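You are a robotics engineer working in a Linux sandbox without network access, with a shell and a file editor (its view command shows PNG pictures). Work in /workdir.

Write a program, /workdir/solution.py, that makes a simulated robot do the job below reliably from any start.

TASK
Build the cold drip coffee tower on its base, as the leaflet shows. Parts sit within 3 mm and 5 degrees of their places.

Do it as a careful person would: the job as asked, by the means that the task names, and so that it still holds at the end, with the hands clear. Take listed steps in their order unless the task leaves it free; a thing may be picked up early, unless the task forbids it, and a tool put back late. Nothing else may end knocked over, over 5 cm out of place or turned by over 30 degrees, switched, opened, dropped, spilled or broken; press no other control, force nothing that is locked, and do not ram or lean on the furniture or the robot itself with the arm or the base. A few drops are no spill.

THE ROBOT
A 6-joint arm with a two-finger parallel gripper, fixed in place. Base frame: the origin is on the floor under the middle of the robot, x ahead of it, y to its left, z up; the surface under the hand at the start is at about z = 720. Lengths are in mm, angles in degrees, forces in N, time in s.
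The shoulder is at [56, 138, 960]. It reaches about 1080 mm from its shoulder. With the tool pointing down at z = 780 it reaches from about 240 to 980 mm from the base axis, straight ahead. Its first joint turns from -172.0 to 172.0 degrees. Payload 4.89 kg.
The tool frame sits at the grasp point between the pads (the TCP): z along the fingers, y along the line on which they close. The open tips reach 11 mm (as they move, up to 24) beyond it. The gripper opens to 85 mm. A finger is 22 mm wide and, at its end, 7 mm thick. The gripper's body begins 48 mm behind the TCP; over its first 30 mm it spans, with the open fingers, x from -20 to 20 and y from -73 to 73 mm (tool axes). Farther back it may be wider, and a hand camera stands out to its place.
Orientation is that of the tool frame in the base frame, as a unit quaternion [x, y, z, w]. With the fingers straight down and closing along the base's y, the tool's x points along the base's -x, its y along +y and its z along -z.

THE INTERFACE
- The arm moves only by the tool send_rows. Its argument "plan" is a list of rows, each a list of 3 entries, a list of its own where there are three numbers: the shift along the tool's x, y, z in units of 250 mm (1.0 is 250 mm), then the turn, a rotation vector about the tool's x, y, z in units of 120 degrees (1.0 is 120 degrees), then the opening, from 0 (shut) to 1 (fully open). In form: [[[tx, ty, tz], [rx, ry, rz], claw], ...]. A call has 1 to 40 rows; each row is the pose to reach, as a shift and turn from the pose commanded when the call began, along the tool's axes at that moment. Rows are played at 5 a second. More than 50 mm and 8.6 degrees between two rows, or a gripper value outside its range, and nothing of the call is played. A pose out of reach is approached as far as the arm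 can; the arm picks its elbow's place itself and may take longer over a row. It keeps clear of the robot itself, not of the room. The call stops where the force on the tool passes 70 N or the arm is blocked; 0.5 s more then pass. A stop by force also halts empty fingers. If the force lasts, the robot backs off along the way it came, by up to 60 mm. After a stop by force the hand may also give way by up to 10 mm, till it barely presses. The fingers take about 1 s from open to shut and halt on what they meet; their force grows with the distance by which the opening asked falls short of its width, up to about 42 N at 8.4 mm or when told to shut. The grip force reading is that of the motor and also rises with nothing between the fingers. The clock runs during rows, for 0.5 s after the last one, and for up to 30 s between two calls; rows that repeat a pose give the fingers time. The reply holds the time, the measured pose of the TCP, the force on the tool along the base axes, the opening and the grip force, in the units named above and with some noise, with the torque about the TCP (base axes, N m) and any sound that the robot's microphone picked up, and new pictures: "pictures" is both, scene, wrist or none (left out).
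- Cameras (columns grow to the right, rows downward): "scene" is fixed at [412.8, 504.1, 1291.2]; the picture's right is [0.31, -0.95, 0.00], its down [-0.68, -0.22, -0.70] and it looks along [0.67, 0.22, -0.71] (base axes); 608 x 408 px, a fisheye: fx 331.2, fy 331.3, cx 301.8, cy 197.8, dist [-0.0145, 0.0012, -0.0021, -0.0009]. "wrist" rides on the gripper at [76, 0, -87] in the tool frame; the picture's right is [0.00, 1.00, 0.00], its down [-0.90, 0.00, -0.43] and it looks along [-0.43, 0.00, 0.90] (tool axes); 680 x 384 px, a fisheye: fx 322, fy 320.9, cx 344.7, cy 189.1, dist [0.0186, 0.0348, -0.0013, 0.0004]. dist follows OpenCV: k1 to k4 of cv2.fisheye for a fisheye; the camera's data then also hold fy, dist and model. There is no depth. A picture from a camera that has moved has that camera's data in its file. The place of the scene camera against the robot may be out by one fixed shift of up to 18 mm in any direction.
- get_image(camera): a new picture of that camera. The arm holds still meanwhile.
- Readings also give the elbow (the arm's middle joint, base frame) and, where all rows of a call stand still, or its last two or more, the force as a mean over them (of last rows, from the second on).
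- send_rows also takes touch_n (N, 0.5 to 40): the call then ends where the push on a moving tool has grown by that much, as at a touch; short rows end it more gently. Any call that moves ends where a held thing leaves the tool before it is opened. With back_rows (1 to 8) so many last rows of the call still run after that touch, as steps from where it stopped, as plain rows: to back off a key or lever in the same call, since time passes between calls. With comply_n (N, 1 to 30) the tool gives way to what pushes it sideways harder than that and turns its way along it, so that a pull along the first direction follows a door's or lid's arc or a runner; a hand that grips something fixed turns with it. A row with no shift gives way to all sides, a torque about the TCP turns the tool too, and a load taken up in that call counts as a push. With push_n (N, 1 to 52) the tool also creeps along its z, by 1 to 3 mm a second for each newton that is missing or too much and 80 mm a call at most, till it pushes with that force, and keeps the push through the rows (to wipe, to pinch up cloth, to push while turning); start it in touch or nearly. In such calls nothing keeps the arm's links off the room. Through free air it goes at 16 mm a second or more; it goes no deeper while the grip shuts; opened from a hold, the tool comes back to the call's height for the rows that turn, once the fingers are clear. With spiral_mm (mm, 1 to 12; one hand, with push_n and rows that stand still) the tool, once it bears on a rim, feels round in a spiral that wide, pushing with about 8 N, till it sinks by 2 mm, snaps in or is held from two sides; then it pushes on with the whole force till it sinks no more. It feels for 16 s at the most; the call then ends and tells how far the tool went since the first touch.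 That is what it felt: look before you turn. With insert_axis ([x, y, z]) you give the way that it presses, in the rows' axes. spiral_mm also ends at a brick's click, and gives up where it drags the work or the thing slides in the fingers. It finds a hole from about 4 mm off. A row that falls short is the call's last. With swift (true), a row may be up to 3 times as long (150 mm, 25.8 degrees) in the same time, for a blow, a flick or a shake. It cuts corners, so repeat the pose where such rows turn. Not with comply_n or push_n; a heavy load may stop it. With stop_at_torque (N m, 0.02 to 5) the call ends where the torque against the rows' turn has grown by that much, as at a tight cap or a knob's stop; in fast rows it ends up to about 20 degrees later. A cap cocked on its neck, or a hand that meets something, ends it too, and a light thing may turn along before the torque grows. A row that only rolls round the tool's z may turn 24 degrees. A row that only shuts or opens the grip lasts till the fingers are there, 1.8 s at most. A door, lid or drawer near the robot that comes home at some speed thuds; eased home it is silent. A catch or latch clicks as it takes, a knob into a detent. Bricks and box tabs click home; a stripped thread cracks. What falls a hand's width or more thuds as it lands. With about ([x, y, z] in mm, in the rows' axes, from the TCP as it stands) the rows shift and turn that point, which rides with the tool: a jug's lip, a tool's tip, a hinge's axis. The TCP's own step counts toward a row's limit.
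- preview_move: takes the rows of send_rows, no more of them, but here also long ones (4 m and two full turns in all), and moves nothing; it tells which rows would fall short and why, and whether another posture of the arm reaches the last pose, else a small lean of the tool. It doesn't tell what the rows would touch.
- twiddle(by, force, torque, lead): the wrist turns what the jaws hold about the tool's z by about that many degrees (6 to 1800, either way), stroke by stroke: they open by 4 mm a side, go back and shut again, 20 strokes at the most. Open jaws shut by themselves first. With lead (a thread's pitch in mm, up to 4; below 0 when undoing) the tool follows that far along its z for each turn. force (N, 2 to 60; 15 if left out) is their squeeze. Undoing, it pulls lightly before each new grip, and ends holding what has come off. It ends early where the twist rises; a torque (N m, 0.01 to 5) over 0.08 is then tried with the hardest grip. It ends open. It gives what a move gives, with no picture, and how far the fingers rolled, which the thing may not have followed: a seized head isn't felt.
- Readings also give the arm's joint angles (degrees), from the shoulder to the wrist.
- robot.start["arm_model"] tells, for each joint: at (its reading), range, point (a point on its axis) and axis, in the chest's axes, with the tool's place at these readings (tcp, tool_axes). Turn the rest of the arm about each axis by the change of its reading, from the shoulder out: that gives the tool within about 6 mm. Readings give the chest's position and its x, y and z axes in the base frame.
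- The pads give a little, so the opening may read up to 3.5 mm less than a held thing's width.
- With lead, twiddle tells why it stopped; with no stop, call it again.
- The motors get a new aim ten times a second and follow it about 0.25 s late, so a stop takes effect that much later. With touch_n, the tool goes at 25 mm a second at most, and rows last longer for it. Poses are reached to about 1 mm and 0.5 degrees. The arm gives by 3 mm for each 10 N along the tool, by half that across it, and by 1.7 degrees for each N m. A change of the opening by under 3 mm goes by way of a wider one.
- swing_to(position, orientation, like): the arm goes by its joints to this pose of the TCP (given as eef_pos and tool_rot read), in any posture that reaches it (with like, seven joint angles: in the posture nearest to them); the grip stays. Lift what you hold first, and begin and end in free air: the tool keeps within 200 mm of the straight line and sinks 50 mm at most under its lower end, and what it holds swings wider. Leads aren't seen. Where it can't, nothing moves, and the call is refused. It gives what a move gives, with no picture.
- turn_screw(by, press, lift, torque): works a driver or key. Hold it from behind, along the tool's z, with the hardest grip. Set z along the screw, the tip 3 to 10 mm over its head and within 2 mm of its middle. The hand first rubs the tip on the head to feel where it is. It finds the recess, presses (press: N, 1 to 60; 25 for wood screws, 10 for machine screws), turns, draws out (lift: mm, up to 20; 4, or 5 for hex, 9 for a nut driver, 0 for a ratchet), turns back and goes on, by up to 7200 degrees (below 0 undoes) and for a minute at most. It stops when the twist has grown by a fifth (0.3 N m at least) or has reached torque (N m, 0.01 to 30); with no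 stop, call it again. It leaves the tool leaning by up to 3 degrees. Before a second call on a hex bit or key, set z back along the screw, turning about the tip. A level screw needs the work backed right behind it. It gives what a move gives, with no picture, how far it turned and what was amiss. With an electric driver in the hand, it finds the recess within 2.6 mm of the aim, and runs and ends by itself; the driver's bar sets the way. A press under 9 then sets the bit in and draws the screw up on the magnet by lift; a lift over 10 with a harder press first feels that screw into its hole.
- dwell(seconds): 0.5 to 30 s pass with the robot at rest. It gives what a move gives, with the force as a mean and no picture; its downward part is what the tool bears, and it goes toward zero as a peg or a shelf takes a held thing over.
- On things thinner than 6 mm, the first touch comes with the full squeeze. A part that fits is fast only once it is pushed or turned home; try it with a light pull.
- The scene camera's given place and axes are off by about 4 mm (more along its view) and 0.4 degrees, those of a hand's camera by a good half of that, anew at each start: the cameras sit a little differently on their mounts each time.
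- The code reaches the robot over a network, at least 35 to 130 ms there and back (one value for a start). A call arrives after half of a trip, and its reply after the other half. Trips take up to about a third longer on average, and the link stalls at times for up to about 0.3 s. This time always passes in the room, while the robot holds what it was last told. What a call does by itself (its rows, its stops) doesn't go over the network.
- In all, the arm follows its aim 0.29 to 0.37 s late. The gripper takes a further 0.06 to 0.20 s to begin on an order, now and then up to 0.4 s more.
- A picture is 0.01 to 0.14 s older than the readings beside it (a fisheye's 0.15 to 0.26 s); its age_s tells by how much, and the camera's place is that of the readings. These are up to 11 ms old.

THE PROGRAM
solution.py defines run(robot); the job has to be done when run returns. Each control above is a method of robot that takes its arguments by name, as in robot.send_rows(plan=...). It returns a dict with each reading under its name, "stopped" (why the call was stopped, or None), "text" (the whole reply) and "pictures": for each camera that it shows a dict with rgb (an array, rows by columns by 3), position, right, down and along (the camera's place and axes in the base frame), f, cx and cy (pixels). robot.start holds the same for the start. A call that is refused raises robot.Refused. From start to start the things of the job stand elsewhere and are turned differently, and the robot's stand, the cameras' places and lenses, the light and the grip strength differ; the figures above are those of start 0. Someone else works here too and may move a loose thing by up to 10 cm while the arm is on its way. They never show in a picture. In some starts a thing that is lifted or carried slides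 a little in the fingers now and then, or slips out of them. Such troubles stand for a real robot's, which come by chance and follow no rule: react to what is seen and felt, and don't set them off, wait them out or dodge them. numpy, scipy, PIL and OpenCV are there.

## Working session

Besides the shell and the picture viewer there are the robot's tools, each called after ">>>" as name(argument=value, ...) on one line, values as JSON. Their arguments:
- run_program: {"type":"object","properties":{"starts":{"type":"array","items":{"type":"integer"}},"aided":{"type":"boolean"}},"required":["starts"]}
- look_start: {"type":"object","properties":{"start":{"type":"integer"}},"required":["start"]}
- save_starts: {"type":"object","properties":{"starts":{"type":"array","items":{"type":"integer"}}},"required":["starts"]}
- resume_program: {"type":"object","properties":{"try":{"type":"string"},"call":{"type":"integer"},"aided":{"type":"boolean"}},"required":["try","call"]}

Start 0 reads:
t: 0.0
eef_pos: [540.3, 148.4, 1008.4]
tool_rot: [0.0, 1.0, 0.001, 0.0]
contact_force: [0.8, 0.2, -0.3]
torque: [-0.03, 0.03, 0.04]
width: 85.1
grip_force: 0.1
joint angles: [1.6, 2.2, 0.0, 107.8, 110.0, 89.9, 1.6]
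elbow: [74.2, 6.5, 1384.7]
chest position: [0.1, -0.1, 959.9]
chest axes: [[1.0, 0.0, 0.0], [0.0, 1.0, 0.0], [0.0, 0.0, 1.0]]
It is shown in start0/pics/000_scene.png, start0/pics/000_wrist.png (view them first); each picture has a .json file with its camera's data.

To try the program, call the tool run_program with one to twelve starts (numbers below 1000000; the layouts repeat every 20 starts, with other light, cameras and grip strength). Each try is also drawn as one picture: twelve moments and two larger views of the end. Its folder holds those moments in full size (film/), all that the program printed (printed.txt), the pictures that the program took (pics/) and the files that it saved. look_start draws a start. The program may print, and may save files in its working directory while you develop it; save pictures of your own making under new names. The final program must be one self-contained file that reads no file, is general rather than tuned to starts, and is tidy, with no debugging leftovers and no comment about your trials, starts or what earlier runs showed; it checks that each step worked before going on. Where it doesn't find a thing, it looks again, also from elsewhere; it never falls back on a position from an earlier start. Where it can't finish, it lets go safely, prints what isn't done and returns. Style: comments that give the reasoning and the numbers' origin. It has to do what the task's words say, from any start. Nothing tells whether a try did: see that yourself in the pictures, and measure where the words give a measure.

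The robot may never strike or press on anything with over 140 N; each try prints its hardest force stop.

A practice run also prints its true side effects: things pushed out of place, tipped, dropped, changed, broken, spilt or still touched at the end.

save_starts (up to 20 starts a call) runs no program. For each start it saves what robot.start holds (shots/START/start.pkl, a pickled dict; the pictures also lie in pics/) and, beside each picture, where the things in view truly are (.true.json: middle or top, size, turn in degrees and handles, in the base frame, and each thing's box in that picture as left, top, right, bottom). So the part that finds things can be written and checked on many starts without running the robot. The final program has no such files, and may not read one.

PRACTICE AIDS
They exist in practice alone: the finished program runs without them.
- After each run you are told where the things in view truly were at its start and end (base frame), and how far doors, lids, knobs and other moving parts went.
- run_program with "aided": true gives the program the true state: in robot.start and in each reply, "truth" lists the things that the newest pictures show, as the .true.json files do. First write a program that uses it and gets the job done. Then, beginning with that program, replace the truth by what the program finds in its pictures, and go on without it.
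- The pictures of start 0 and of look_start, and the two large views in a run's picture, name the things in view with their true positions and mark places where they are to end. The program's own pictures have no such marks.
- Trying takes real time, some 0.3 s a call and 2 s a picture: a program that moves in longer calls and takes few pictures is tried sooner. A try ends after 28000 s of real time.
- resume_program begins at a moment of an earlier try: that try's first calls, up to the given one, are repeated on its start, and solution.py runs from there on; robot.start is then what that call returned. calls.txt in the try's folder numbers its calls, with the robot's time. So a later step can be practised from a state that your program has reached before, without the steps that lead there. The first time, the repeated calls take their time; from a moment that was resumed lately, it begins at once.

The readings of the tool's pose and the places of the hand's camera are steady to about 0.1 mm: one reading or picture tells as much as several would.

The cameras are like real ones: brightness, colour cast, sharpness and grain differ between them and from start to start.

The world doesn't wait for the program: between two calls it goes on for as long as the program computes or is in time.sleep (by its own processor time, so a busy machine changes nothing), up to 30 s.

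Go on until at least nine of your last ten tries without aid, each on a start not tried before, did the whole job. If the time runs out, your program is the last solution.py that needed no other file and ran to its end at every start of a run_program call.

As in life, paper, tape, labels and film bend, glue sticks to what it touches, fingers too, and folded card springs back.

```bash
cd /workdir; ls -laR . | head -50; cat start0/pics/*.json; nproc; free -g; python3 -c "import cv2, scipy, numpy; print(cv2.__version__, scipy.__version__, numpy.__version__)"
```

```text
.:
total 16
drwxr-xr-x  4 agent agent 4096 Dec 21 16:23 .
drwxr-xr-x 22 root  root  4096 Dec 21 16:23 ..
drwxr-xr-x  2 agent agent 4096 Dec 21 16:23 pics
drwxr-xr-x  3 agent agent 4096 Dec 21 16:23 start0

./pics:
total 8
drwxr-xr-x 2 agent agent 4096 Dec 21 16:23 .
drwxr-xr-x 4 agent agent 4096 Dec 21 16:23 ..

./start0:
total 12
drwxr-xr-x 3 agent agent 4096 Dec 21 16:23 .
drwxr-xr-x 4 agent agent 4096 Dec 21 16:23 ..
drwxr-xr-x 2 agent agent 4096 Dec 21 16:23 pics

./start0/pics:
total 764
drwxr-xr-x 2 agent agent   4096 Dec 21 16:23 .
drwxr-xr-x 3 agent agent   4096 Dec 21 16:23 ..
-rw-r--r-- 1 agent agent    272 Jan  1  1970 000_scene.json
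-rw-r--r-- 1 agent agent 374582 Jan  1  1970 000_scene.png
-rw-r--r-- 1 agent agent    270 Jan  1  1970 000_wrist.json
-rw-r--r-- 1 agent agent 388055 Jan  1  1970 000_wrist.png
{"position": [412.8, 504.1, 1291.2], "right": [0.31, -0.9507, 0.0], "down": [-0.6787, -0.2213, -0.7003], "along": [0.6658, 0.2171, -0.7139], "f": 331.2, "cx": 301.8, "cy": 197.8, "fy": 331.3, "dist": [-0.0145, 0.0012, -0.0021, -0.0009], "model": "fisheye", "age_s": 0.185}{"position": [465.6, 147.5, 1094.7], "right": [-0.0003, 1.0, 0.0022], "down": [0.9032, -0.0007, 0.4293], "along": [0.4293, 0.0021, -0.9032], "f": 322.0, "cx": 344.7, "cy": 189.1, "fy": 320.9, "dist": [0.0186, 0.0348, -0.0013, 0.0004], "model": "fisheye", "age_s": 0.173}2
               total        used        free      shared  buff/cache   available
Mem:               3           0           3           0           0           3
Swap:              0           0           0
4.12.0 1.16.1 2.3.5
```

View /workdir/start0/pics/000_scene.png

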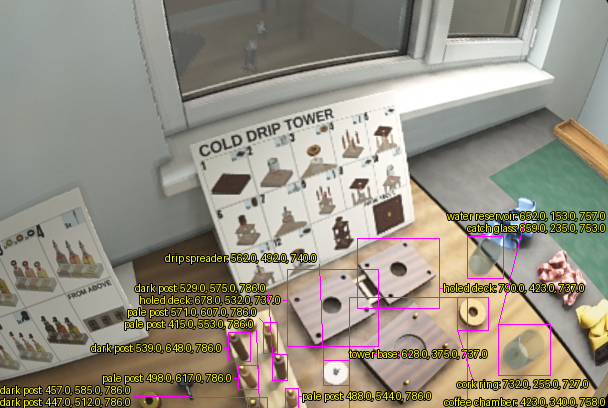

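View /workdir/start0/pics/000_wrist.png

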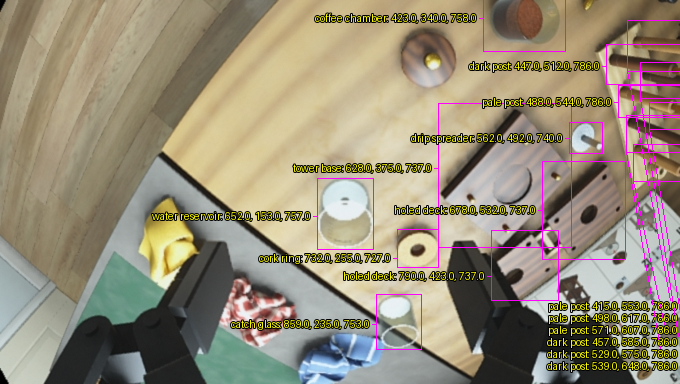

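>>> save_starts(starts=[0,1,2,3,4,5,6,7,8,9,10,11,12,13,14,15,16,17,18,19])

```text
shots/0: start.pkl, pics/000_scene.true.json, pics/000_wrist.true.json
shots/1: start.pkl, pics/000_scene.true.json, pics/000_wrist.true.json
shots/2: start.pkl, pics/000_scene.true.json, pics/000_wrist.true.json
shots/3: start.pkl, pics/000_scene.true.json, pics/000_wrist.true.json
shots/4: start.pkl, pics/000_scene.true.json, pics/000_wrist.true.json
shots/5: start.pkl, pics/000_scene.true.json, pics/000_wrist.true.json
shots/6: start.pkl, pics/000_scene.true.json, pics/000_wrist.true.json
shots/7: start.pkl, pics/000_scene.true.json, pics/000_wrist.true.json
shots/8: start.pkl, pics/000_scene.true.json, pics/000_wrist.true.json
shots/9: start.pkl, pics/000_scene.true.json, pics/000_wrist.true.json
shots/10: start.pkl, pics/000_scene.true.json, pics/000_wrist.true.json
shots/11: start.pkl, pics/000_scene.true.json, pics/000_wrist.true.json
shots/12: start.pkl, pics/000_scene.true.json, pics/000_wrist.true.json
shots/13: start.pkl, pics/000_scene.true.json, pics/000_wrist.true.json
shots/14: start.pkl, pics/000_scene.true.json, pics/000_wrist.true.json
shots/15: start.pkl, pics/000_scene.true.json, pics/000_wrist.true.json
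shots/16: start.pkl, pics/000_scene.true.json, pics/000_wrist.true.json
shots/17: start.pkl, pics/000_scene.true.json, pics/000_wrist.true.json
shots/18: start.pkl, pics/000_scene.true.json, pics/000_wrist.true.json
shots/19: start.pkl, pics/000_scene.true.json, pics/000_wrist.true.json
```

```bash
cd /workdir; ls -R shots/0; cat shots/0/pics/*.true.json; python3 -c "
import pickle
d=pickle.load(open('shots/0/start.pkl','rb'))
for k,v in d.items():
    if k!='pictures': print(k,':',v)
    else:
        for c in v: print(c,{a:(b if a!='rgb' else b.shape) for a,b in v[c].items()})
"; pip list 2>/dev/null
```

```text
shots/0:
pics
start.pkl

shots/0/pics:
000_scene.json
000_scene.png
000_scene.true.json
000_wrist.json
000_wrist.png
000_wrist.true.json
{"time_s": 0.0, "things": [{"name": "tower base", "centre": [628.0, 375.0, 737.0], "size": [150.0, 130.0, 35.0], "yaw": -37.0, "tilt": 0, "foot_top_z": [720.0, 755.0], "box": [349, 297, 467, 409]}, {"name": "pale post", "centre": [415.0, 553.0, 786.0], "size": [17.0, 17.0, 112.0], "yaw": -53.0, "tilt": 0, "foot_top_z": [730.0, 842.0], "box": [260, 432, 278, 446]}, {"name": "pale post", "centre": [488.0, 544.0, 786.0], "size": [17.0, 17.0, 112.0], "yaw": -53.0, "tilt": 0, "foot_top_z": [730.0, 842.0], "box": [285, 388, 298, 408]}, {"name": "pale post", "centre": [498.0, 617.0, 786.0], "size": [17.0, 17.0, 112.0], "yaw": -53.0, "tilt": 0, "foot_top_z": [730.0, 842.0], "box": [238, 365, 258, 389]}, {"name": "pale post", "centre": [571.0, 607.0, 786.0], "size": [17.0, 17.0, 112.0], "yaw": -53.0, "tilt": 0, "foot_top_z": [730.0, 842.0], "box": [263, 322, 277, 353]}, {"name": "holed deck", "centre": [678.0, 532.0, 737.0], "size": [125.0, 105.0, 10.0], "yaw": -44.0, "tilt": 0, "foot_top_z": [732.0, 742.0], "box": [287, 269, 378, 346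]}, {"name": "dark post", "centre": [447.0, 512.0, 786.0], "size": [17.0, 17.0, 113.0], "yaw": -53.0, "tilt": 0, "foot_top_z": [730.0, 843.0], "box": [297, 421, 310, 436]}, {"name": "dark post", "centre": [457.0, 585.0, 786.0], "size": [17.0, 17.0, 113.0], "yaw": -53.0, "tilt": 0, "foot_top_z": [730.0, 843.0], "box": [247, 397, 267, 417]}, {"name": "dark post", "centre": [529.0, 575.0, 786.0], "size": [17.0, 17.0, 113.0], "yaw": -53.0, "tilt": 0, "foot_top_z": [730.0, 843.0], "box": [272, 354, 287, 380]}, {"name": "dark post", "centre": [539.0, 648.0, 786.0], "size": [17.0, 17.0, 113.0], "yaw": -53.0, "tilt": 0, "foot_top_z": [730.0, 843.0], "box": [228, 332, 250, 361]}, {"name": "holed deck", "centre": [790.0, 423.0, 737.0], "size": [125.0, 105.0, 10.0], "yaw": -44.0, "tilt": 0, "foot_top_z": [732.0, 742.0], "box": [357, 238, 439, 308]}, {"name": "catch glass", "centre": [859.0, 235.0, 753.0], "size": [57.0, 57.0, 66.0], "yaw": -143.0, "tilt": 0, "foot_top_z": [720.0, 786.0], "box": [467, 236, 503, 278]}, {"name": "cork ring", "centre": [732.0, 255.0, 727.0], "size": [59.0, 59.0, 15.0], "yaw": -16.0, "tilt": 0, "foot_top_z": [720.0, 735.0], "box": [457, 297, 488, 330]}, {"name": "coffee chamber", "centre": [423.0, 340.0, 758.0], "size": [52.0, 52.0, 76.0], "yaw": 53.0, "tilt": 0, "foot_top_z": [720.0, 796.0], "box": [384, 445, 441, 488]}, {"name": "drip spreader", "centre": [562.0, 492.0, 740.0], "size": [44.0, 44.0, 40.0], "yaw": 39.0, "tilt": 0, "foot_top_z": [720.0, 760.0], "box": [323, 360, 349, 385]}, {"name": "water reservoir", "centre": [652.0, 153.0, 757.0], "size": [62.0, 62.0, 74.0], "yaw": 75.0, "tilt": 0, "foot_top_z": [720.0, 794.0], "box": [498, 324, 550, 375]}]}{"time_s": 0.0, "things": [{"name": "tower base", "centre": [628.0, 375.0, 737.0], "size": [150.0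, 130.0, 35.0], "yaw": -37.0, "tilt": 0, "foot_top_z": [720.0, 755.0], "box": [438, 103, 571, 247]}, {"name": "pale post", "centre": [415.0, 553.0, 786.0], "size": [17.0, 17.0, 112.0], "yaw": -53.0, "tilt": 0, "foot_top_z": [730.0, 842.0], "box": [627, 20, 713, 71]}, {"name": "pale post", "centre": [488.0, 544.0, 786.0], "size": [17.0, 17.0, 112.0], "yaw": -53.0, "tilt": 0, "foot_top_z": [730.0, 842.0], "box": [618, 85, 691, 117]}, {"name": "pale post", "centre": [498.0, 617.0, 786.0], "size": [17.0, 17.0, 112.0], "yaw": -53.0, "tilt": 0, "foot_top_z": [730.0, 842.0], "box": [649, 102, 718, 129]}, {"name": "pale post", "centre": [571.0, 607.0, 786.0], "size": [17.0, 17.0, 112.0], "yaw": -53.0, "tilt": 0, "foot_top_z": [730.0, 842.0], "box": [633, 144, 696, 181]}, {"name": "holed deck", "centre": [678.0, 532.0, 737.0], "size": [125.0, 105.0, 10.0], "yaw": -44.0, "tilt": 0, "foot_top_z": [732.0, 742.0], "box": [542, 161, 625, 259]}, {"name": "dark post", "centre": [447.0, 512.0, 786.0], "size": [17.0, 17.0, 113.0], "yaw": -53.0, "tilt": 0, "foot_top_z": [730.0, 843.0], "box": [606, 44, 686, 84]}, {"name": "dark post", "centre": [457.0, 585.0, 786.0], "size": [17.0, 17.0, 113.0], "yaw": -53.0, "tilt": 0, "foot_top_z": [730.0, 843.0], "box": [640, 62, 716, 98]}, {"name": "dark post", "centre": [529.0, 575.0, 786.0], "size": [17.0, 17.0, 113.0], "yaw": -53.0, "tilt": 0, "foot_top_z": [730.0, 843.0], "box": [626, 115, 695, 152]}, {"name": "dark post", "centre": [539.0, 648.0, 786.0], "size": [17.0, 17.0, 113.0], "yaw": -53.0, "tilt": 0, "foot_top_z": [730.0, 843.0], "box": [685, 137, 720, 160]}, {"name": "holed deck", "centre": [790.0, 423.0, 737.0], "size": [125.0, 105.0, 10.0], "yaw": -44.0, "tilt": 0, "foot_top_z": [732.0, 742.0], "box": [491, 230, 558, 300]}, {"name": "catch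 glass", "centre": [859.0, 235.0, 753.0], "size": [57.0, 57.0, 66.0], "yaw": -143.0, "tilt": 0, "foot_top_z": [720.0, 786.0], "box": [376, 294, 421, 349]}, {"name": "cork ring", "centre": [732.0, 255.0, 727.0], "size": [59.0, 59.0, 15.0], "yaw": -16.0, "tilt": 0, "foot_top_z": [720.0, 735.0], "box": [397, 229, 438, 267]}, {"name": "coffee chamber", "centre": [423.0, 340.0, 758.0], "size": [52.0, 52.0, 76.0], "yaw": 53.0, "tilt": 0, "foot_top_z": [720.0, 796.0], "box": [483, -18, 565, 51]}, {"name": "drip spreader", "centre": [562.0, 492.0, 740.0], "size": [44.0, 44.0, 40.0], "yaw": 39.0, "tilt": 0, "foot_top_z": [720.0, 760.0], "box": [569, 122, 602, 153]}, {"name": "water reservoir", "centre": [652.0, 153.0, 757.0], "size": [62.0, 62.0, 74.0], "yaw": 75.0, "tilt": 0, "foot_top_z": [720.0, 794.0], "box": [317, 178, 373, 249]}]}stopped : None
text : t: 0.0
eef_pos: [540.3, 148.4, 1008.4]
tool_rot: [0.0, 1.0, 0.001, 0.0]
contact_force: [0.8, 0.2, -0.3]
torque: [-0.03, 0.03, 0.04]
width: 85.1
grip_force: 0.1
joint angles: [1.6, 2.2, 0.0, 107.8, 110.0, 89.9, 1.6]
elbow: [74.2, 6.5, 1384.7]
chest position: [0.1, -0.1, 959.9]
chest axes: [[1.0, 0.0, 0.0], [0.0, 1.0, 0.0], [0.0, 0.0, 1.0]]
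t : 0.0
eef_pos : [540.3, 148.4, 1008.4]
tool_rot : [0.0, 1.0, 0.001, 0.0]
contact_force : [0.8, 0.2, -0.3]
torque : [-0.03, 0.03, 0.04]
width : 85.1
grip_force : 0.1
joint angles : [1.6, 2.2, 0.0, 107.8, 110.0, 89.9, 1.6]
elbow : [74.2, 6.5, 1384.7]
chest position : [0.1, -0.1, 959.9]
chest axes : [[1.0, 0.0, 0.0], [0.0, 1.0, 0.0], [0.0, 0.0, 1.0]]
scene {'position': array([ 412.8,  504.1, 1291.2]), 'right': array([ 0.31  , -0.9507,  0.    ]), 'down': array([-0.6787, -0.2213, -0.7003]), 'along': array([ 0.6658,  0.2171, -0.7139]), 'f': 331.2, 'cx': 301.8, 'cy': 197.8, 'fy': 331.3, 'dist': array([-0.0145,  0.0012, -0.0021, -0.0009]), 'model': 'fisheye', 'age_s': 0.185, 'rgb': (408, 608, 3)}
wrist {'position': array([ 465.6,  147.5, 1094.7]), 'right': array([-3.0e-04,  1.0e+00,  2.2e-03]), 'down': array([ 9.032e-01, -7.000e-04,  4.293e-01]), 'along': array([ 0.4293,  0.0021, -0.9032]), 'f': 322.0, 'cx': 344.7, 'cy': 189.1, 'fy': 320.9, 'dist': array([ 0.0186,  0.0348, -0.0013,  0.0004]), 'model': 'fisheye', 'age_s': 0.173, 'rgb': (384, 680, 3)}
arm_model : {'at': [1.63, 2.19, 0.0, 107.84, 110.01, 89.86, 1.61], 'range': [[-170.0, 170.0], [-95.0, 112.0], [0.0, 0.0], [2.0, 164.0], [-66.0, 273.0], [-170.0, 170.0], [-175.0, 175.0]], 'point': [[60.0, 0.0, 0.0], [56.1, 137.9, 0.0], [56.1, 137.9, 0.0], [76.0, 7.5, 424.7], [444.1, 17.9, 290.4], [440.5, 144.9, 290.4], [540.4, 148.0, 190.4]], 'axis': [[0.0, 0.0, 1.0], [-0.0284, 0.9996, 0.0], [0.0, 0.0, 0.0], [-0.0284, 0.9996, 0.0], [0.0284, -0.9996, 0.0], [-0.9996, -0.0284, 0.0004], [-0.0005, 0.0025, -1.0]], 'slides': [False, False, False, False, False, False, False], 'tcp': [540.4, 148.3, 48.3], 'tool_axes': [[-1.0, -0.0003, 0.0005], [-0.0003, 1.0, 0.0025], [-0.0005, 0.0025, -1.0]]}
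```

```bash
cd /workdir; mkdir -p v; python3 -c "
from PIL import Image
import glob
for k in range(4):
    W=Image.new('RGB',(608*2,408*3))
    for i in range(5):
        s=k*5+i
        W.paste(Image.open(f'shots/{s}/pics/000_scene.png'),((i%2)*608,(i//2)*408))
    W.save(f'v/scenes{k}.png')
    W=Image.new('RGB',(680*2,384*3))
    for i in range(5):
        s=k*5+i
        W.paste(Image.open(f'shots/{s}/pics/000_wrist.png'),((i%2)*680,(i//2)*384))
    W.save(f'v/wrists{k}.png')
im=Image.open('shots/0/pics/000_scene.png').crop((170,80,450,300)).resize((1400,1100),Image.LANCZOS); im.save('v/leaf0.png')
"
```

```text
(no output)
```

View /workdir/v/leaf0.png

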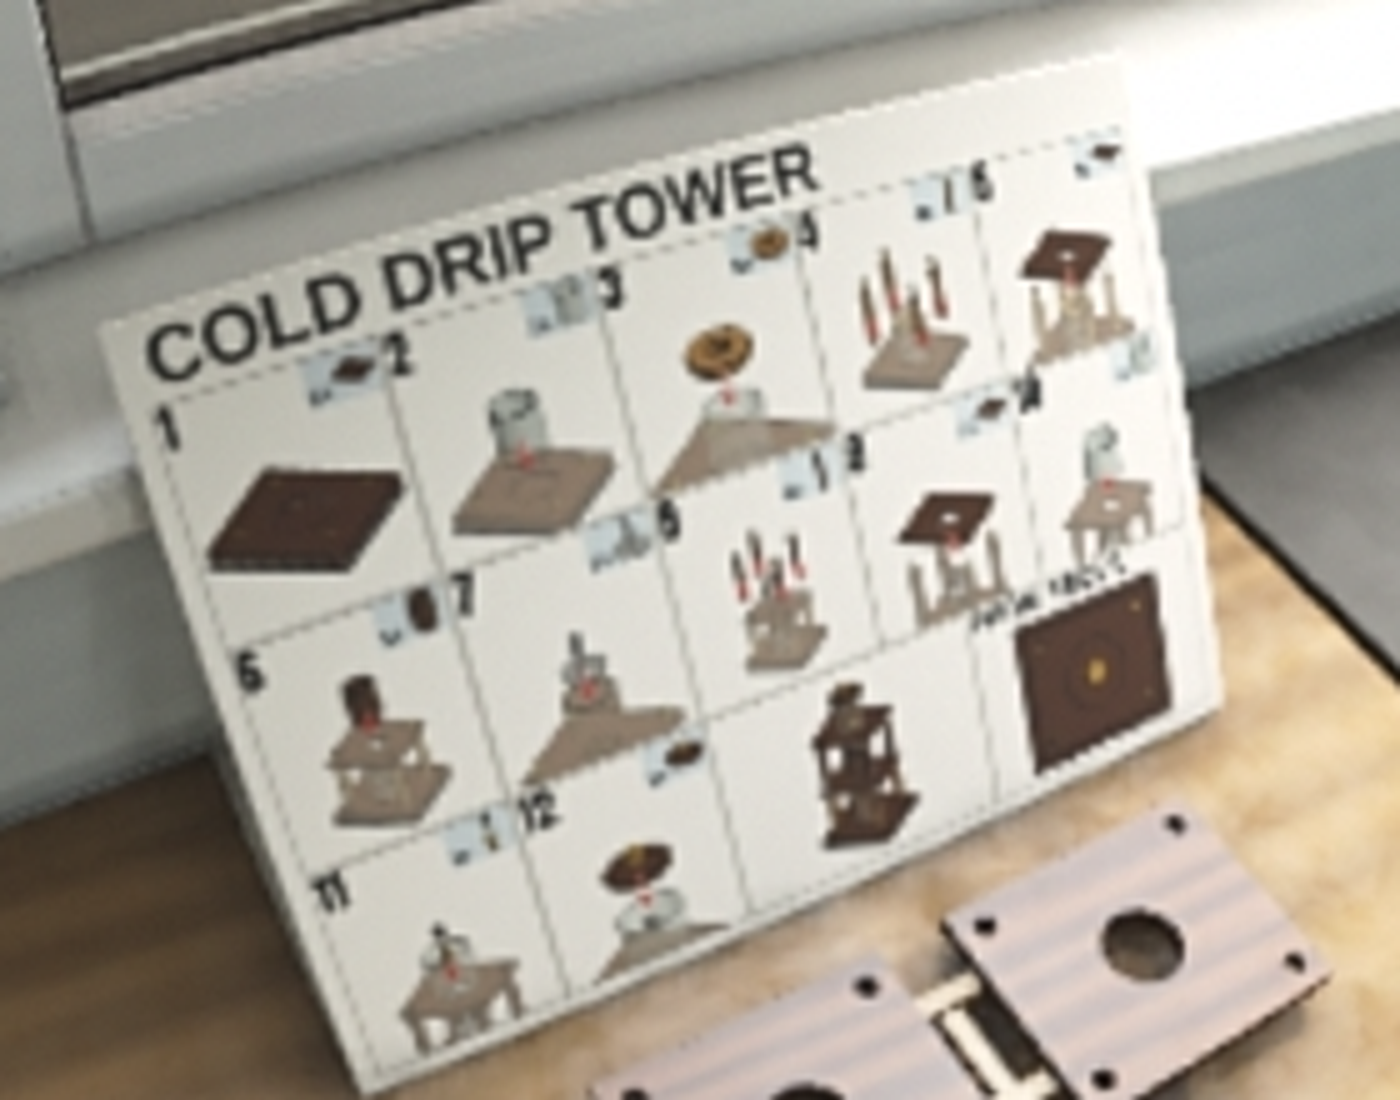

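View /workdir/v/scenes0.png

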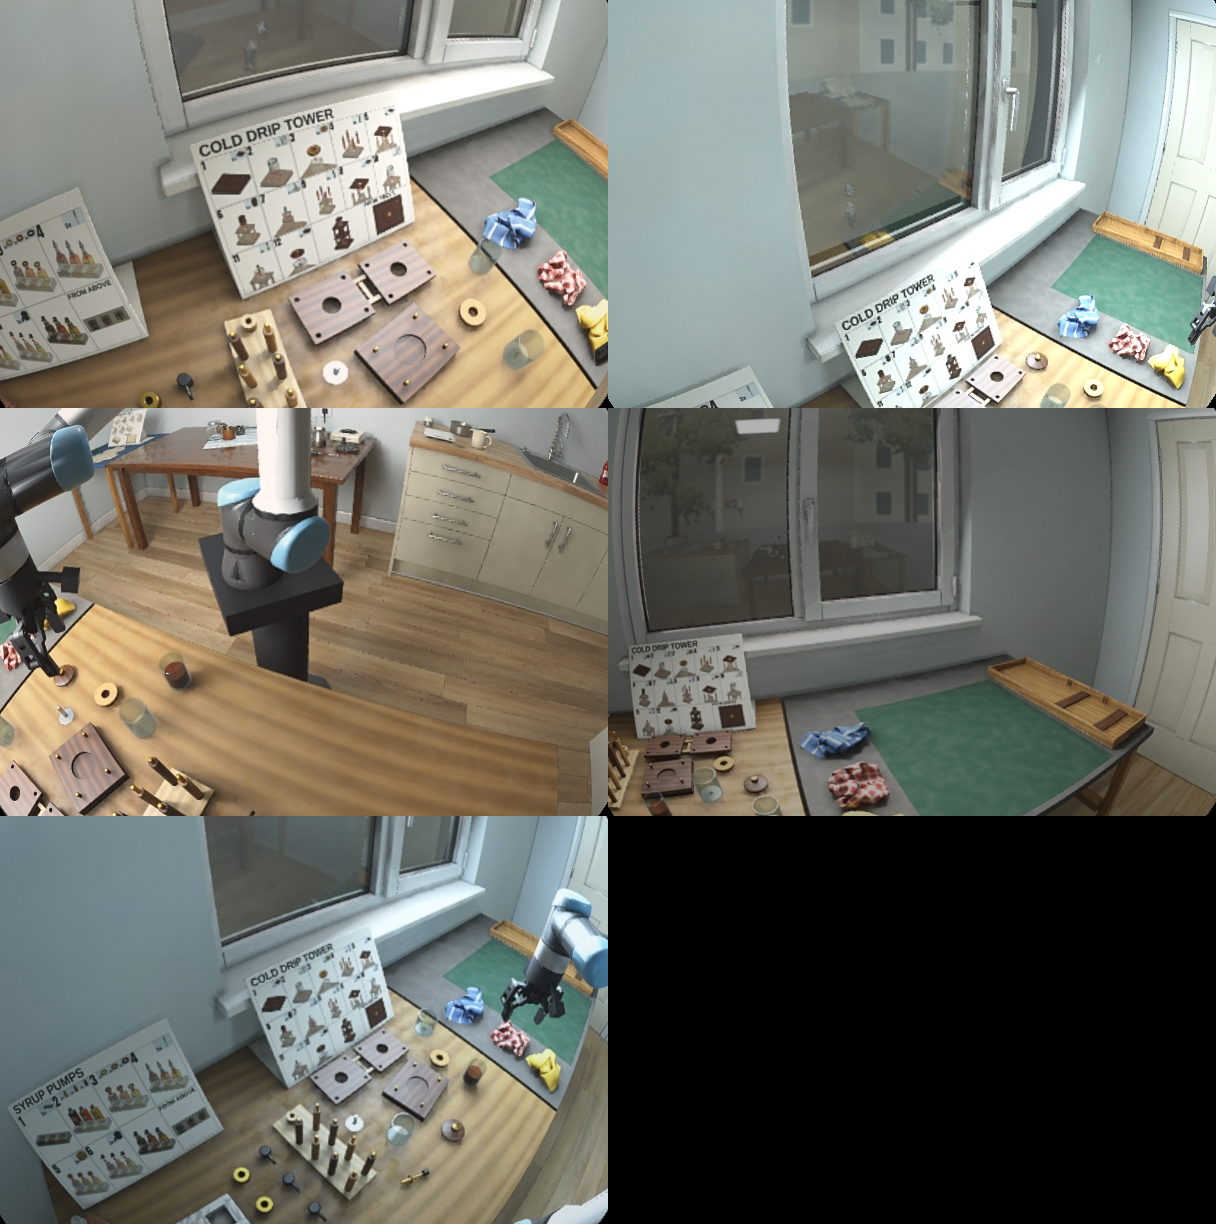

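View /workdir/v/wrists0.png

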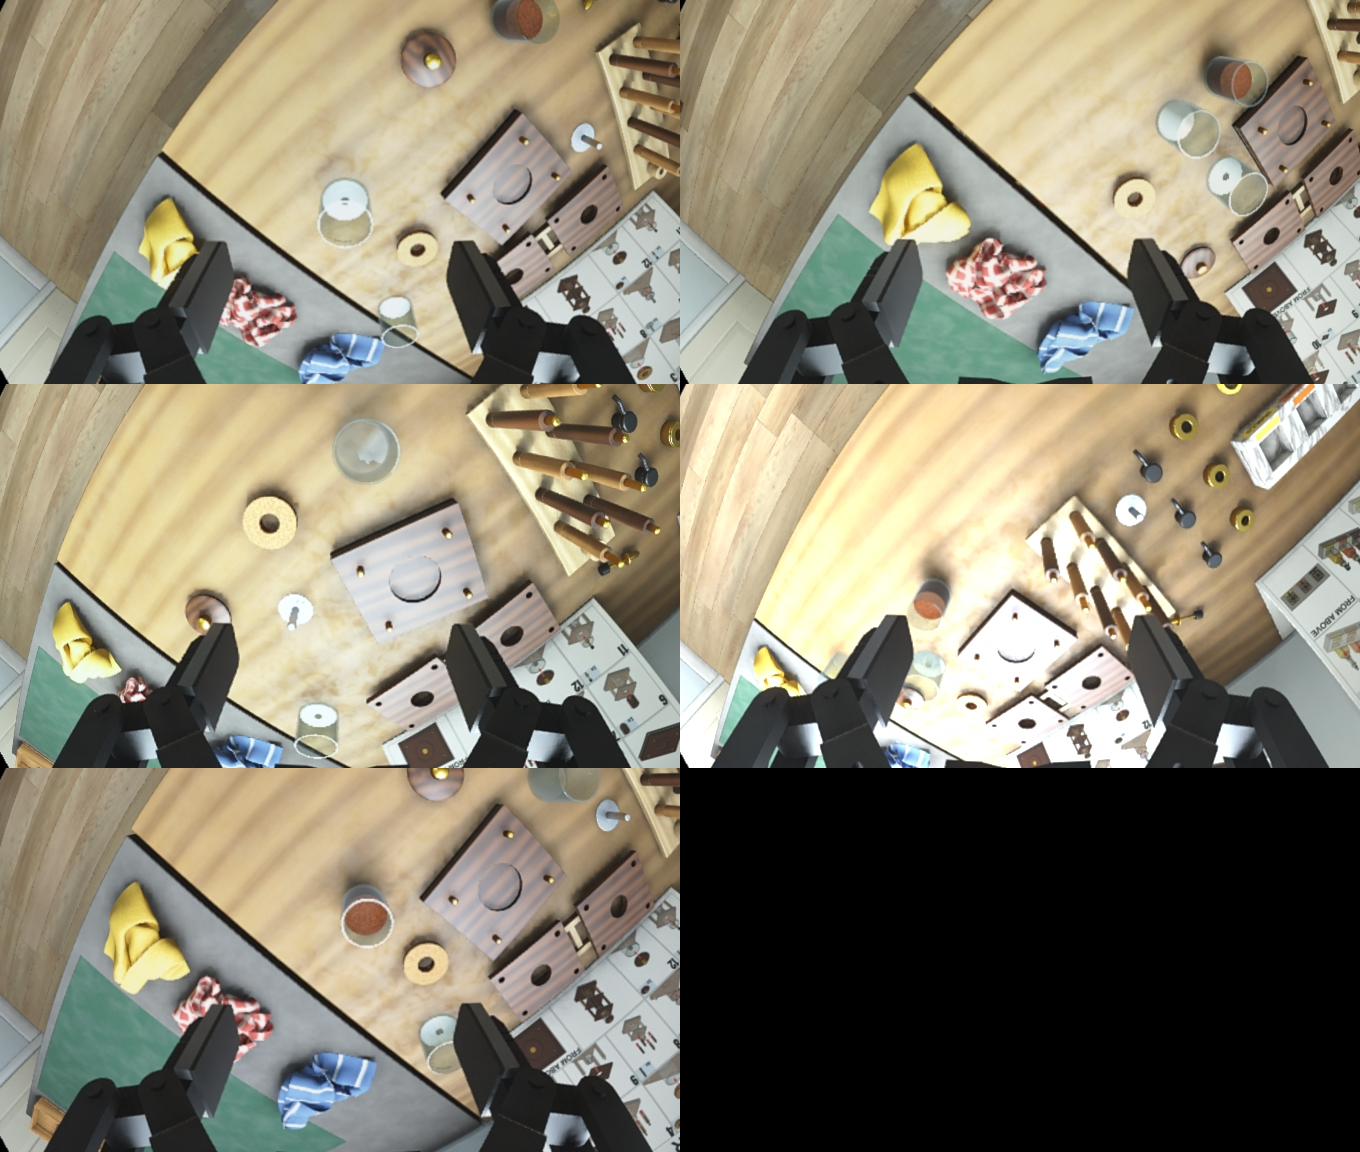

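View /workdir/v/scenes1.png

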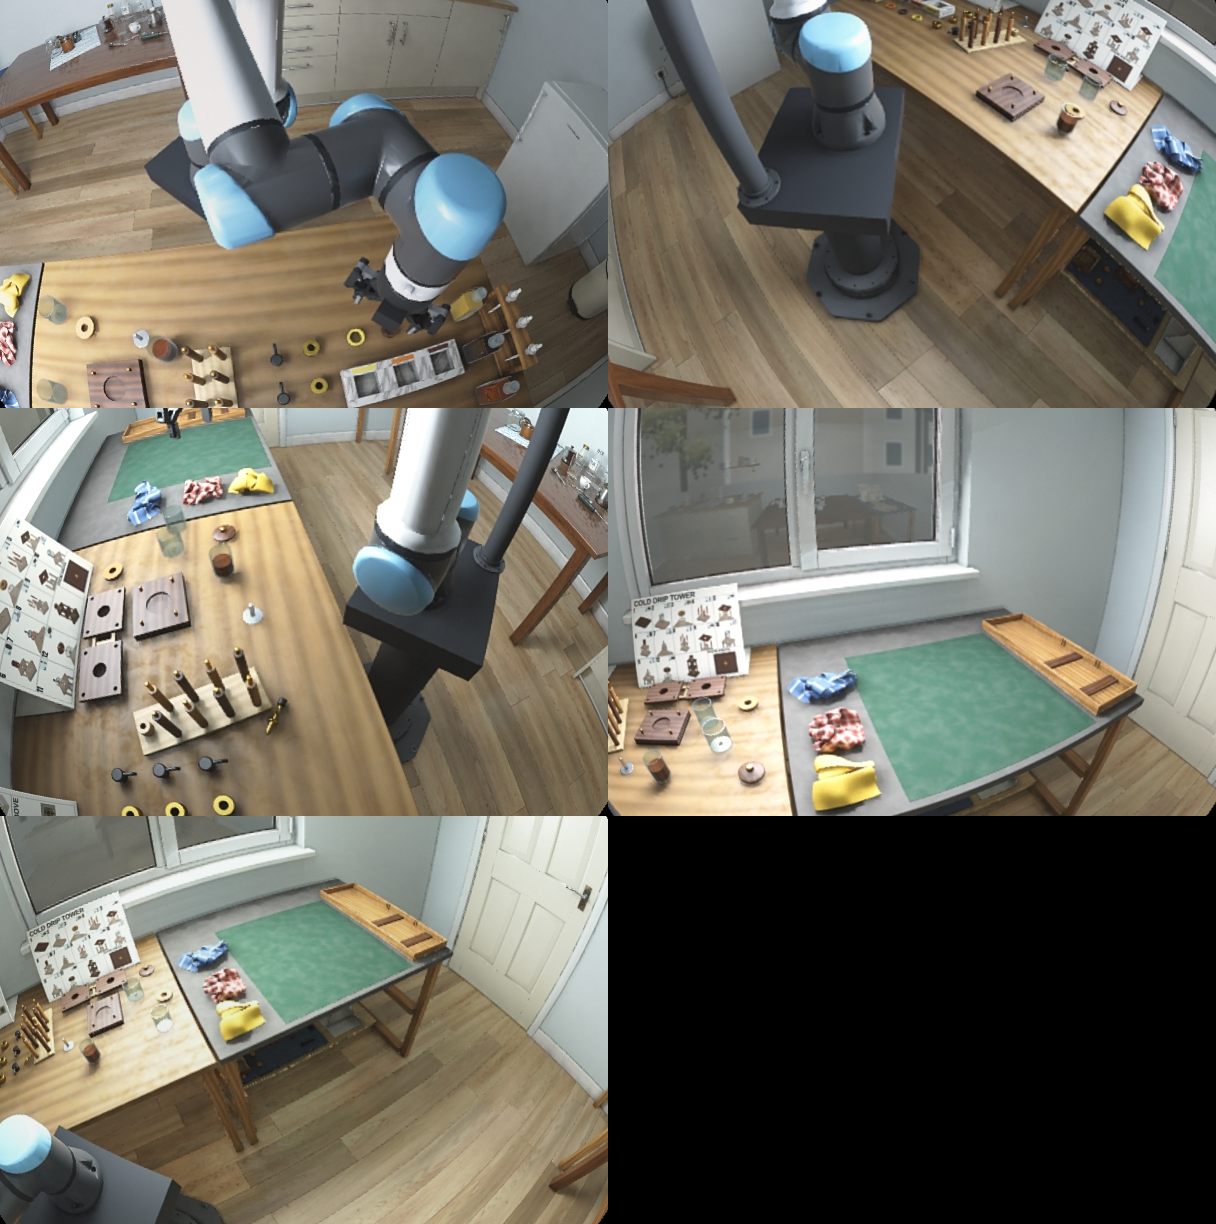

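View /workdir/v/wrists1.png

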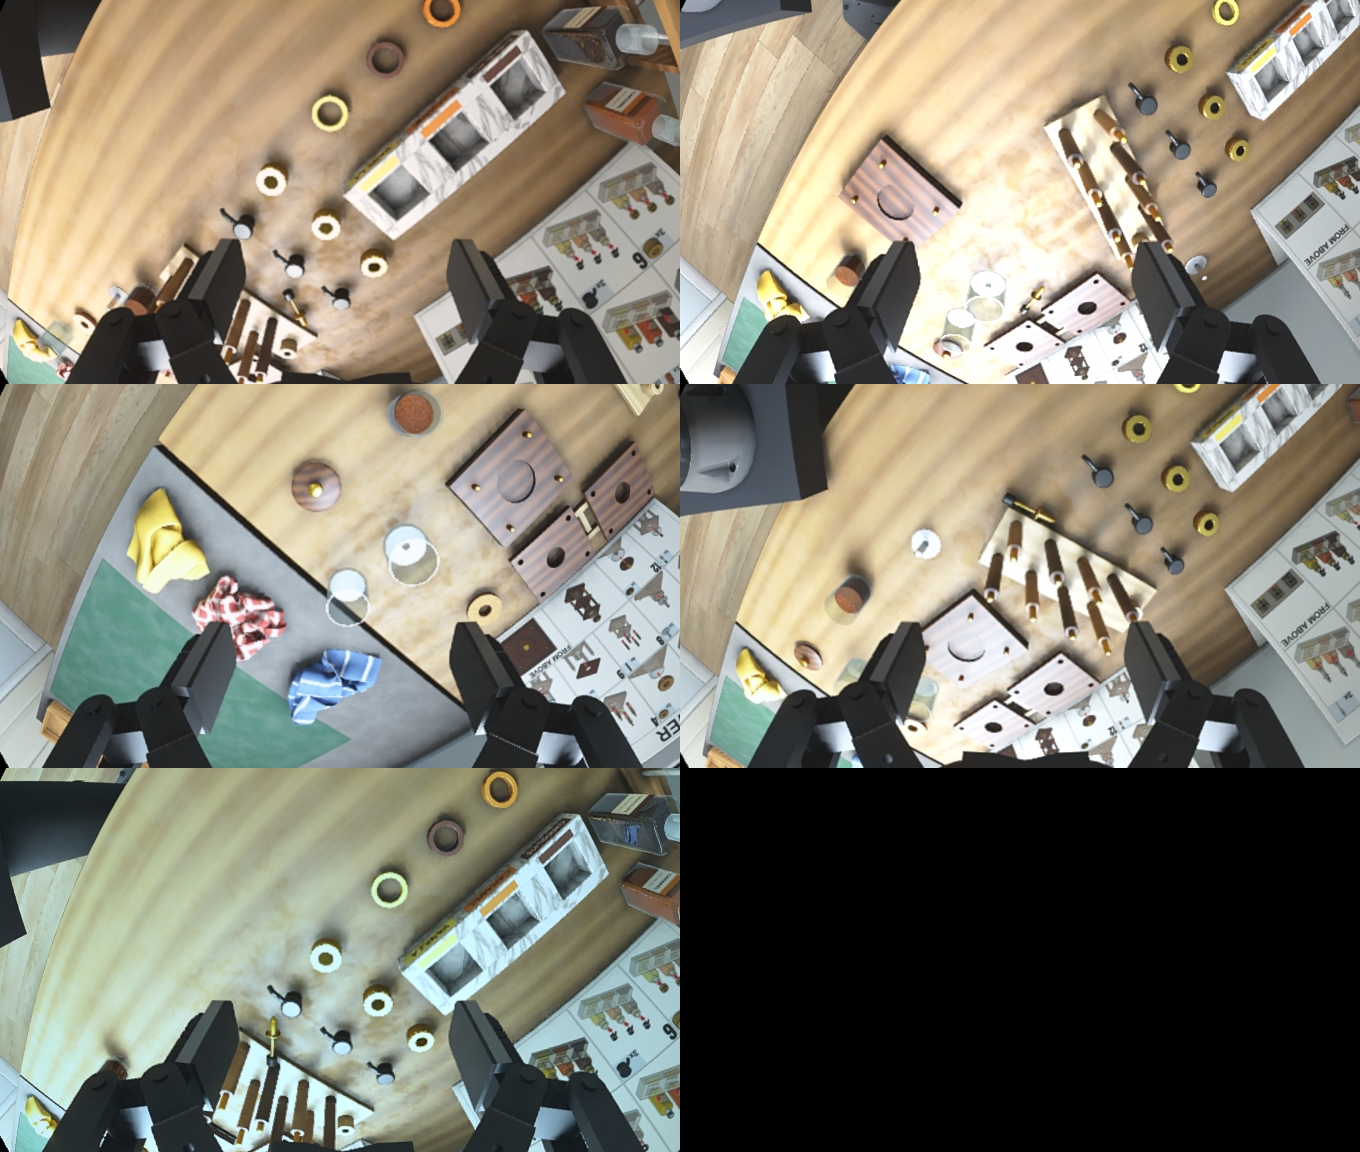

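```bash
cd /workdir; cat > tr.py <<'E'
import json,pickle,sys
import numpy as np
for s in range(20):
    d=pickle.load(open(f'shots/{s}/start.pkl','rb'))
    th={}
    for c in ('scene','wrist'):
        for t in json.load(open(f'shots/{s}/pics/000_{c}.true.json'))['things']:
            th[(t['name'],tuple(t['centre']))]=t
    print('==',s,d['eef_pos'],d['tool_rot'],'chest',d['chest position'],'j',d['joint angles'])
    o=[]
    for k in sorted(th):
        t=th[k]
        if 'post' in t['name']: continue
        o.append(f"{t['name'].split()[-1]}{tuple(int(x) for x in t['centre'])}y{int(t['yaw'])}")
    print('  ',' '.join(o))
E
python3 tr.py
```

```text
== 0 [540.3, 148.4, 1008.4] [0.0, 1.0, 0.001, 0.0] chest [0.1, -0.1, 959.9] j [1.6, 2.2, 0.0, 107.8, 110.0, 89.9, 1.6]
   glass(859, 235, 753)y-143 chamber(423, 340, 758)y53 ring(732, 255, 727)y-16 spreader(562, 492, 740)y39 deck(678, 532, 737)y-44 deck(790, 423, 737)y-44 base(628, 375, 737)y-37 reservoir(652, 153, 757)y75
== 1 [547.3, -101.9, 1010.3] [0.0, 1.0, 0.0, 0.0] chest [-0.1, 0.1, 960.0] j [-27.4, 1.4, 0.0, 108.3, 109.7, 90.0, -27.4]
   glass(552, 91, 753)y47 chamber(489, 141, 758)y24 ring(658, 45, 727)y125 spreader(294, 412, 740)y144 deck(617, 416, 737)y-45 deck(727, 305, 737)y-45 base(541, 278, 737)y-42 reservoir(623, 178, 757)y128
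== 2 [450.7, 259.7, 968.1] [0.0, 1.0, 0.0, 0.0] chest [-0.1, 0.1, 960.0] j [17.0, -0.2, 0.0, 116.7, 116.5, 90.0, 17.0]
   glass(392, 279, 753)y-171 chamber(296, 205, 758)y-100 ring(469, 182, 727)y-128 spreader(583, 202, 740)y136 deck(617, 486, 737)y-45 deck(727, 376, 737)y-45 base(532, 341, 737)y-63 reservoir(768, 224, 757)y51
== 3 [396.5, 261.6, 1048.5] [0.0, 1.0, 0.0, 0.0] chest [-0.0, -0.1, 960.1] j [19.6, -10.5, 0.0, 113.4, 102.9, 90.0, 19.6]
   glass(711, -74, 753)y-163 chamber(549, 135, 758)y122 ring(791, 166, 727)y136 spreader(426, 409, 740)y133 deck(723, 380, 737)y-45 deck(833, 270, 737)y-45 base(645, 252, 737)y-38 reservoir(687, 102, 757)y137
== 4 [556.1, 70.6, 1005.6] [0.0, 1.0, 0.0, 0.0] chest [0.1, 0.1, 959.9] j [-7.4, 2.1, 0.0, 108.4, 110.5, 90.0, -7.4]
   glass(421, 315, 753)y-74 chamber(587, 92, 758)y-169 ring(663, 173, 727)y-47 spreader(449, 420, 740)y-42 deck(571, 458, 737)y-46 deck(679, 346, 737)y-46 base(558, 256, 737)y-36 reservoir(772, 206, 757)y82
== 5 [206.9, 519.0, 969.2] [0.0, 1.0, 0.0, 0.0] chest [-0.0, 0.1, 960.2] j [59.8, 9.3, 0.0, 106.2, 115.4, 90.0, 59.8]
   glass(779, 43, 753)y-97 chamber(476, 193, 758)y-42 ring(593, -19, 727)y114 spreader(499, 115, 740)y60 deck(672, 348, 737)y-51 deck(771, 227, 737)y-51 base(633, 156, 737)y-39 reservoir(632, -112, 757)y113
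== 6 [308.2, 412.2, 1049.0] [-0.001, 1.0, 0.0, 0.0] chest [-0.0, -0.1, 960.1] j [42.8, -2.5, 0.0, 106.3, 103.8, 90.0, 42.7]
   glass(701, 291, 753)y93 chamber(570, 113, 758)y49 ring(626, 191, 727)y-17 spreader(581, 722, 740)y145 deck(652, 522, 737)y-45 deck(762, 412, 737)y-45 base(442, 223, 737)y44 reservoir(598, 351, 757)y0
== 7 [557.8, 56.2, 1051.6] [0.0, 1.0, 0.0, 0.0] chest [-0.1, 0.1, 960.1] j [-9.1, 0.2, 0.0, 103.3, 103.4, 90.0, -9.1]
   glass(701, 62, 753)y-17 chamber(463, 134, 758)y-2 ring(741, 279, 727)y-152 spreader(338, 197, 740)y132 deck(533, 489, 737)y-44 deck(645, 380, 737)y-44 base(536, 287, 737)y-41 reservoir(634, 140, 757)y30
== 8 [183.0, 400.7, 1039.1] [0.0, 1.0, 0.0, 0.0] chest [0.0, -0.0, 960.1] j [54.3, -11.3, 0.0, 115.4, 104.1, 90.0, 54.3]
   glass(530, 215, 753)y77 chamber(319, 146, 758)y116 ring(651, 168, 727)y-98 spreader(253, 263, 740)y147 deck(511, 451, 737)y-45 deck(621, 341, 737)y-45 base(420, 309, 737)y-51 reservoir(490, 102, 757)y-120
== 9 [123.6, 596.6, 964.8] [0.0, 1.0, 0.0, 0.0] chest [-0.1, -0.1, 960.1] j [71.0, 17.3, 0.0, 96.6, 113.9, 90.0, 71.0]
   glass(595, 47, 753)y-17 chamber(411, 212, 758)y87 ring(710, 113, 727)y-25 spreader(423, 362, 740)y170 deck(617, 486, 737)y-45 deck(727, 376, 737)y-45 base(577, 294, 737)y43 reservoir(683, 218, 757)y53
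== 10 [538.1, 329.8, 984.6] [0.0, 1.0, 0.0, -0.001] chest [-0.1, 0.0, 960.1] j [21.2, 13.8, 0.0, 98.1, 111.8, 89.9, 21.2]
   glass(600, 251, 753)y95 chamber(282, 294, 758)y23 ring(584, 41, 727)y36 spreader(395, 457, 740)y-147 deck(590, 422, 737)y-45 deck(700, 312, 737)y-45 base(464, 304, 737)y-45 reservoir(448, 103, 757)y123
== 11 [339.9, 295.2, 1003.1] [0.0, 1.0, 0.0, 0.0] chest [-0.0, -0.1, 960.1] j [27.3, -11.6, 0.0, 121.1, 109.5, 90.0, 27.3]
   glass(694, 118, 753)y-165 chamber(376, 387, 758)y-72 ring(477, 279, 727)y-39 spreader(490, 411, 740)y-28 deck(675, 543, 737)y-41 deck(793, 441, 737)y-41 base(627, 356, 737)y-40 reservoir(540, 137, 757)y163
== 12 [261.4, 548.4, 1045.7] [0.0, 1.0, 0.0, 0.0] chest [0.0, -0.1, 959.9] j [56.6, 11.8, 0.0, 91.3, 103.0, 90.0, 56.6]
   glass(742, 111, 753)y1 chamber(396, 228, 758)y112 ring(722, -65, 727)y-29 spreader(561, 245, 740)y-60 deck(723, 380, 737)y-45 deck(833, 270, 737)y-45 base(518, 76, 737)y47 reservoir(678, 204, 757)y-58
== 13 [118.8, 621.0, 1010.3] [0.0, 1.0, 0.0, 0.0] chest [0.1, 0.0, 960.1] j [72.2, 18.3, 0.0, 88.2, 106.5, 90.0, 72.2]
   glass(483, 76, 753)y164 chamber(375, 220, 758)y126 ring(558, 29, 727)y-136 spreader(424, 137, 740)y14 deck(546, 416, 737)y-45 deck(656, 305, 737)y-45 base(489, 274, 737)y-47 reservoir(733, 208, 757)y-158
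== 14 [555.2, 78.0, 971.2] [0.0, 1.0, 0.001, -0.001] chest [0.0, -0.1, 960.1] j [-6.6, 4.1, 0.0, 111.7, 115.7, 90.0, -6.6]
   glass(896, 256, 753)y170 chamber(406, 407, 758)y-57 ring(628, 50, 727)y-60 spreader(482, 351, 740)y-166 deck(723, 522, 737)y-45 deck(833, 412, 737)y-45 base(685, 314, 737)y9 reservoir(793, 208, 757)y115
== 15 [185.5, 447.4, 1055.6] [0.0, 1.0, 0.0, 0.0] chest [0.1, 0.1, 959.9] j [57.6, -5.1, 0.0, 107.7, 102.6, 90.0, 57.6]
   glass(566, 254, 753)y-154 chamber(462, 314, 758)y-69 ring(803, 46, 727)y-173 spreader(658, 396, 740)y-89 deck(793, 451, 737)y-45 deck(904, 341, 737)y-45 base(764, 273, 737)y147 reservoir(673, 112, 757)y-147
== 16 [555.0, -2.4, 1012.2] [0.0, 1.0, 0.0, 0.0] chest [0.2, 0.0, 959.9] j [-16.0, 0.9, 0.0, 108.5, 109.5, 90.0, -16.0]
   glass(712, 83, 753)y-37 chamber(667, 165, 758)y-137 ring(824, 12, 727)y115 spreader(604, 268, 740)y-25 deck(779, 458, 737)y-45 deck(890, 348, 737)y-45 base(720, 321, 737)y-48 reservoir(982, 206, 757)y9
== 17 [515.2, 327.8, 1044.5] [0.0, 1.0, 0.0, -0.001] chest [-0.1, -0.1, 960.0] j [21.9, 8.6, 0.0, 95.2, 103.8, 89.9, 21.9]
   glass(719, 28, 753)y67 chamber(668, 401, 758)y35 ring(849, 17, 727)y69 spreader(575, 277, 740)y-78 deck(796, 432, 737)y-46 deck(905, 320, 737)y-46 base(735, 283, 737)y-45 reservoir(555, 141, 757)y-84
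== 18 [205.1, 594.1, 994.5] [0.0, 1.0, 0.0, 0.0] chest [-0.0, -0.1, 960.0] j [63.6, 17.3, 0.0, 91.9, 109.3, 90.0, 63.6]
   glass(911, 172, 753)y-62 chamber(422, 125, 758)y-83 ring(596, 35, 727)y-159 spreader(555, 336, 740)y-50 deck(687, 384, 737)y-42 deck(803, 280, 737)y-42 base(629, 247, 737)y-45 reservoir(690, 89, 757)y-113
== 19 [560.1, 15.6, 1021.6] [0.0, 1.0, 0.0, 0.0] chest [-0.1, -0.0, 960.0] j [-13.7, 1.3, 0.0, 106.8, 108.0, 90.0, -13.7]
   glass(714, 39, 753)y-23 chamber(486, 126, 758)y-48 ring(555, 10, 727)y37 spreader(433, 279, 740)y-56 deck(687, 416, 737)y-45 deck(798, 305, 737)y-45 base(636, 227, 737)y20 reservoir(898, 176, 757)y124
```

```bash
cd /workdir; cat > lib0.py <<'E'
import numpy as np, pickle, time
from scipy.spatial.transform import Rotation as Rot
def downR(yaw, pitch=0.0):
    # tool pointing down; yaw about base z; pitch about tool y
    R0=np.array([[-1,0,0],[0,1,0],[0,0,-1.]])
    return Rot.from_euler('z',yaw,degrees=True).as_matrix()@R0@Rot.from_euler('y',pitch,degrees=True).as_matrix()
class Arm:
    def __init__(s,robot):
        s.r=robot; s.last=robot.start; s.sync(); s.claw=1.0; s.n=0
    def sync(s):
        s.p=np.array(s.last['eef_pos'],float); s.R=Rot.from_quat(s.last['tool_rot']).as_matrix()
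    def go(s,p=None,R=None,claw=None,step=40,hold=0,**kw):
        p=s.p if p is None else np.array(p,float); R=s.R if R is None else R
        if claw is not None: s.claw=claw
        while True:
            d=s.R.T@(p-s.p); rv=Rot.from_matrix(s.R.T@R).as_rotvec(degrees=True)
            n=int(max(1,np.ceil(np.linalg.norm(d)/step),np.ceil(np.linalg.norm(rv)/8.0)))
            m=min(n,40-hold)
            rows=[[list(d*k/n/250),list(rv*k/n/120),s.claw] for k in range(1,m+1)]
            rows+= [rows[-1]]*hold
            s.last=s.r.send_rows(plan=rows,**kw)
            if s.last['stopped']:
                print('stopped',s.last['text']); s.sync(); return s.last
            s.p=s.p+s.R@d*m/n; s.R=s.R@Rot.from_rotvec(rv*m/n,degrees=True).as_matrix()
            if m==n: return s.last
    def pic(s,name,cam='wrist'):
        r=s.r.get_image(camera=cam)
        pickle.dump(r,open(f'{name}.pkl','wb'))
        return r
E
cat lib0.py > solution.py; cat >> solution.py <<'E'
def run(robot):
    a=Arm(robot)
    print(robot.start.get('truth'))
    r=a.go([520,330,1050],downR(45),hold=1); print(r['text'])
    r=a.pic('a0'); print(r['text'], r.keys())
    # leaflet
    for i,(p,pitch) in enumerate([([700,440,960],-20),([730,470,930],-35),([670,550,930],-35),([810,410,930],-35),([690,540,870],-35),([800,430,870],-35)]):
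        r=a.go(p,downR(45,pitch),hold=1); print(r['text'])
        a.pic(f'l{i}')
    for i,(p,yaw) in enumerate([([628,375,900],45),([690,540,880],45),([500,580,950],45),([400,450,900],45),([423,340,880],45),([650,170,880],45),([800,250,880],45),([480,230,880],45)]):
        r=a.go([p[0],p[1],960],downR(yaw))
        r=a.go(p,downR(yaw,15),hold=1); print(r['eef_pos'],p)
        a.pic(f'p{i}')
E
```

```text
(no output)
```

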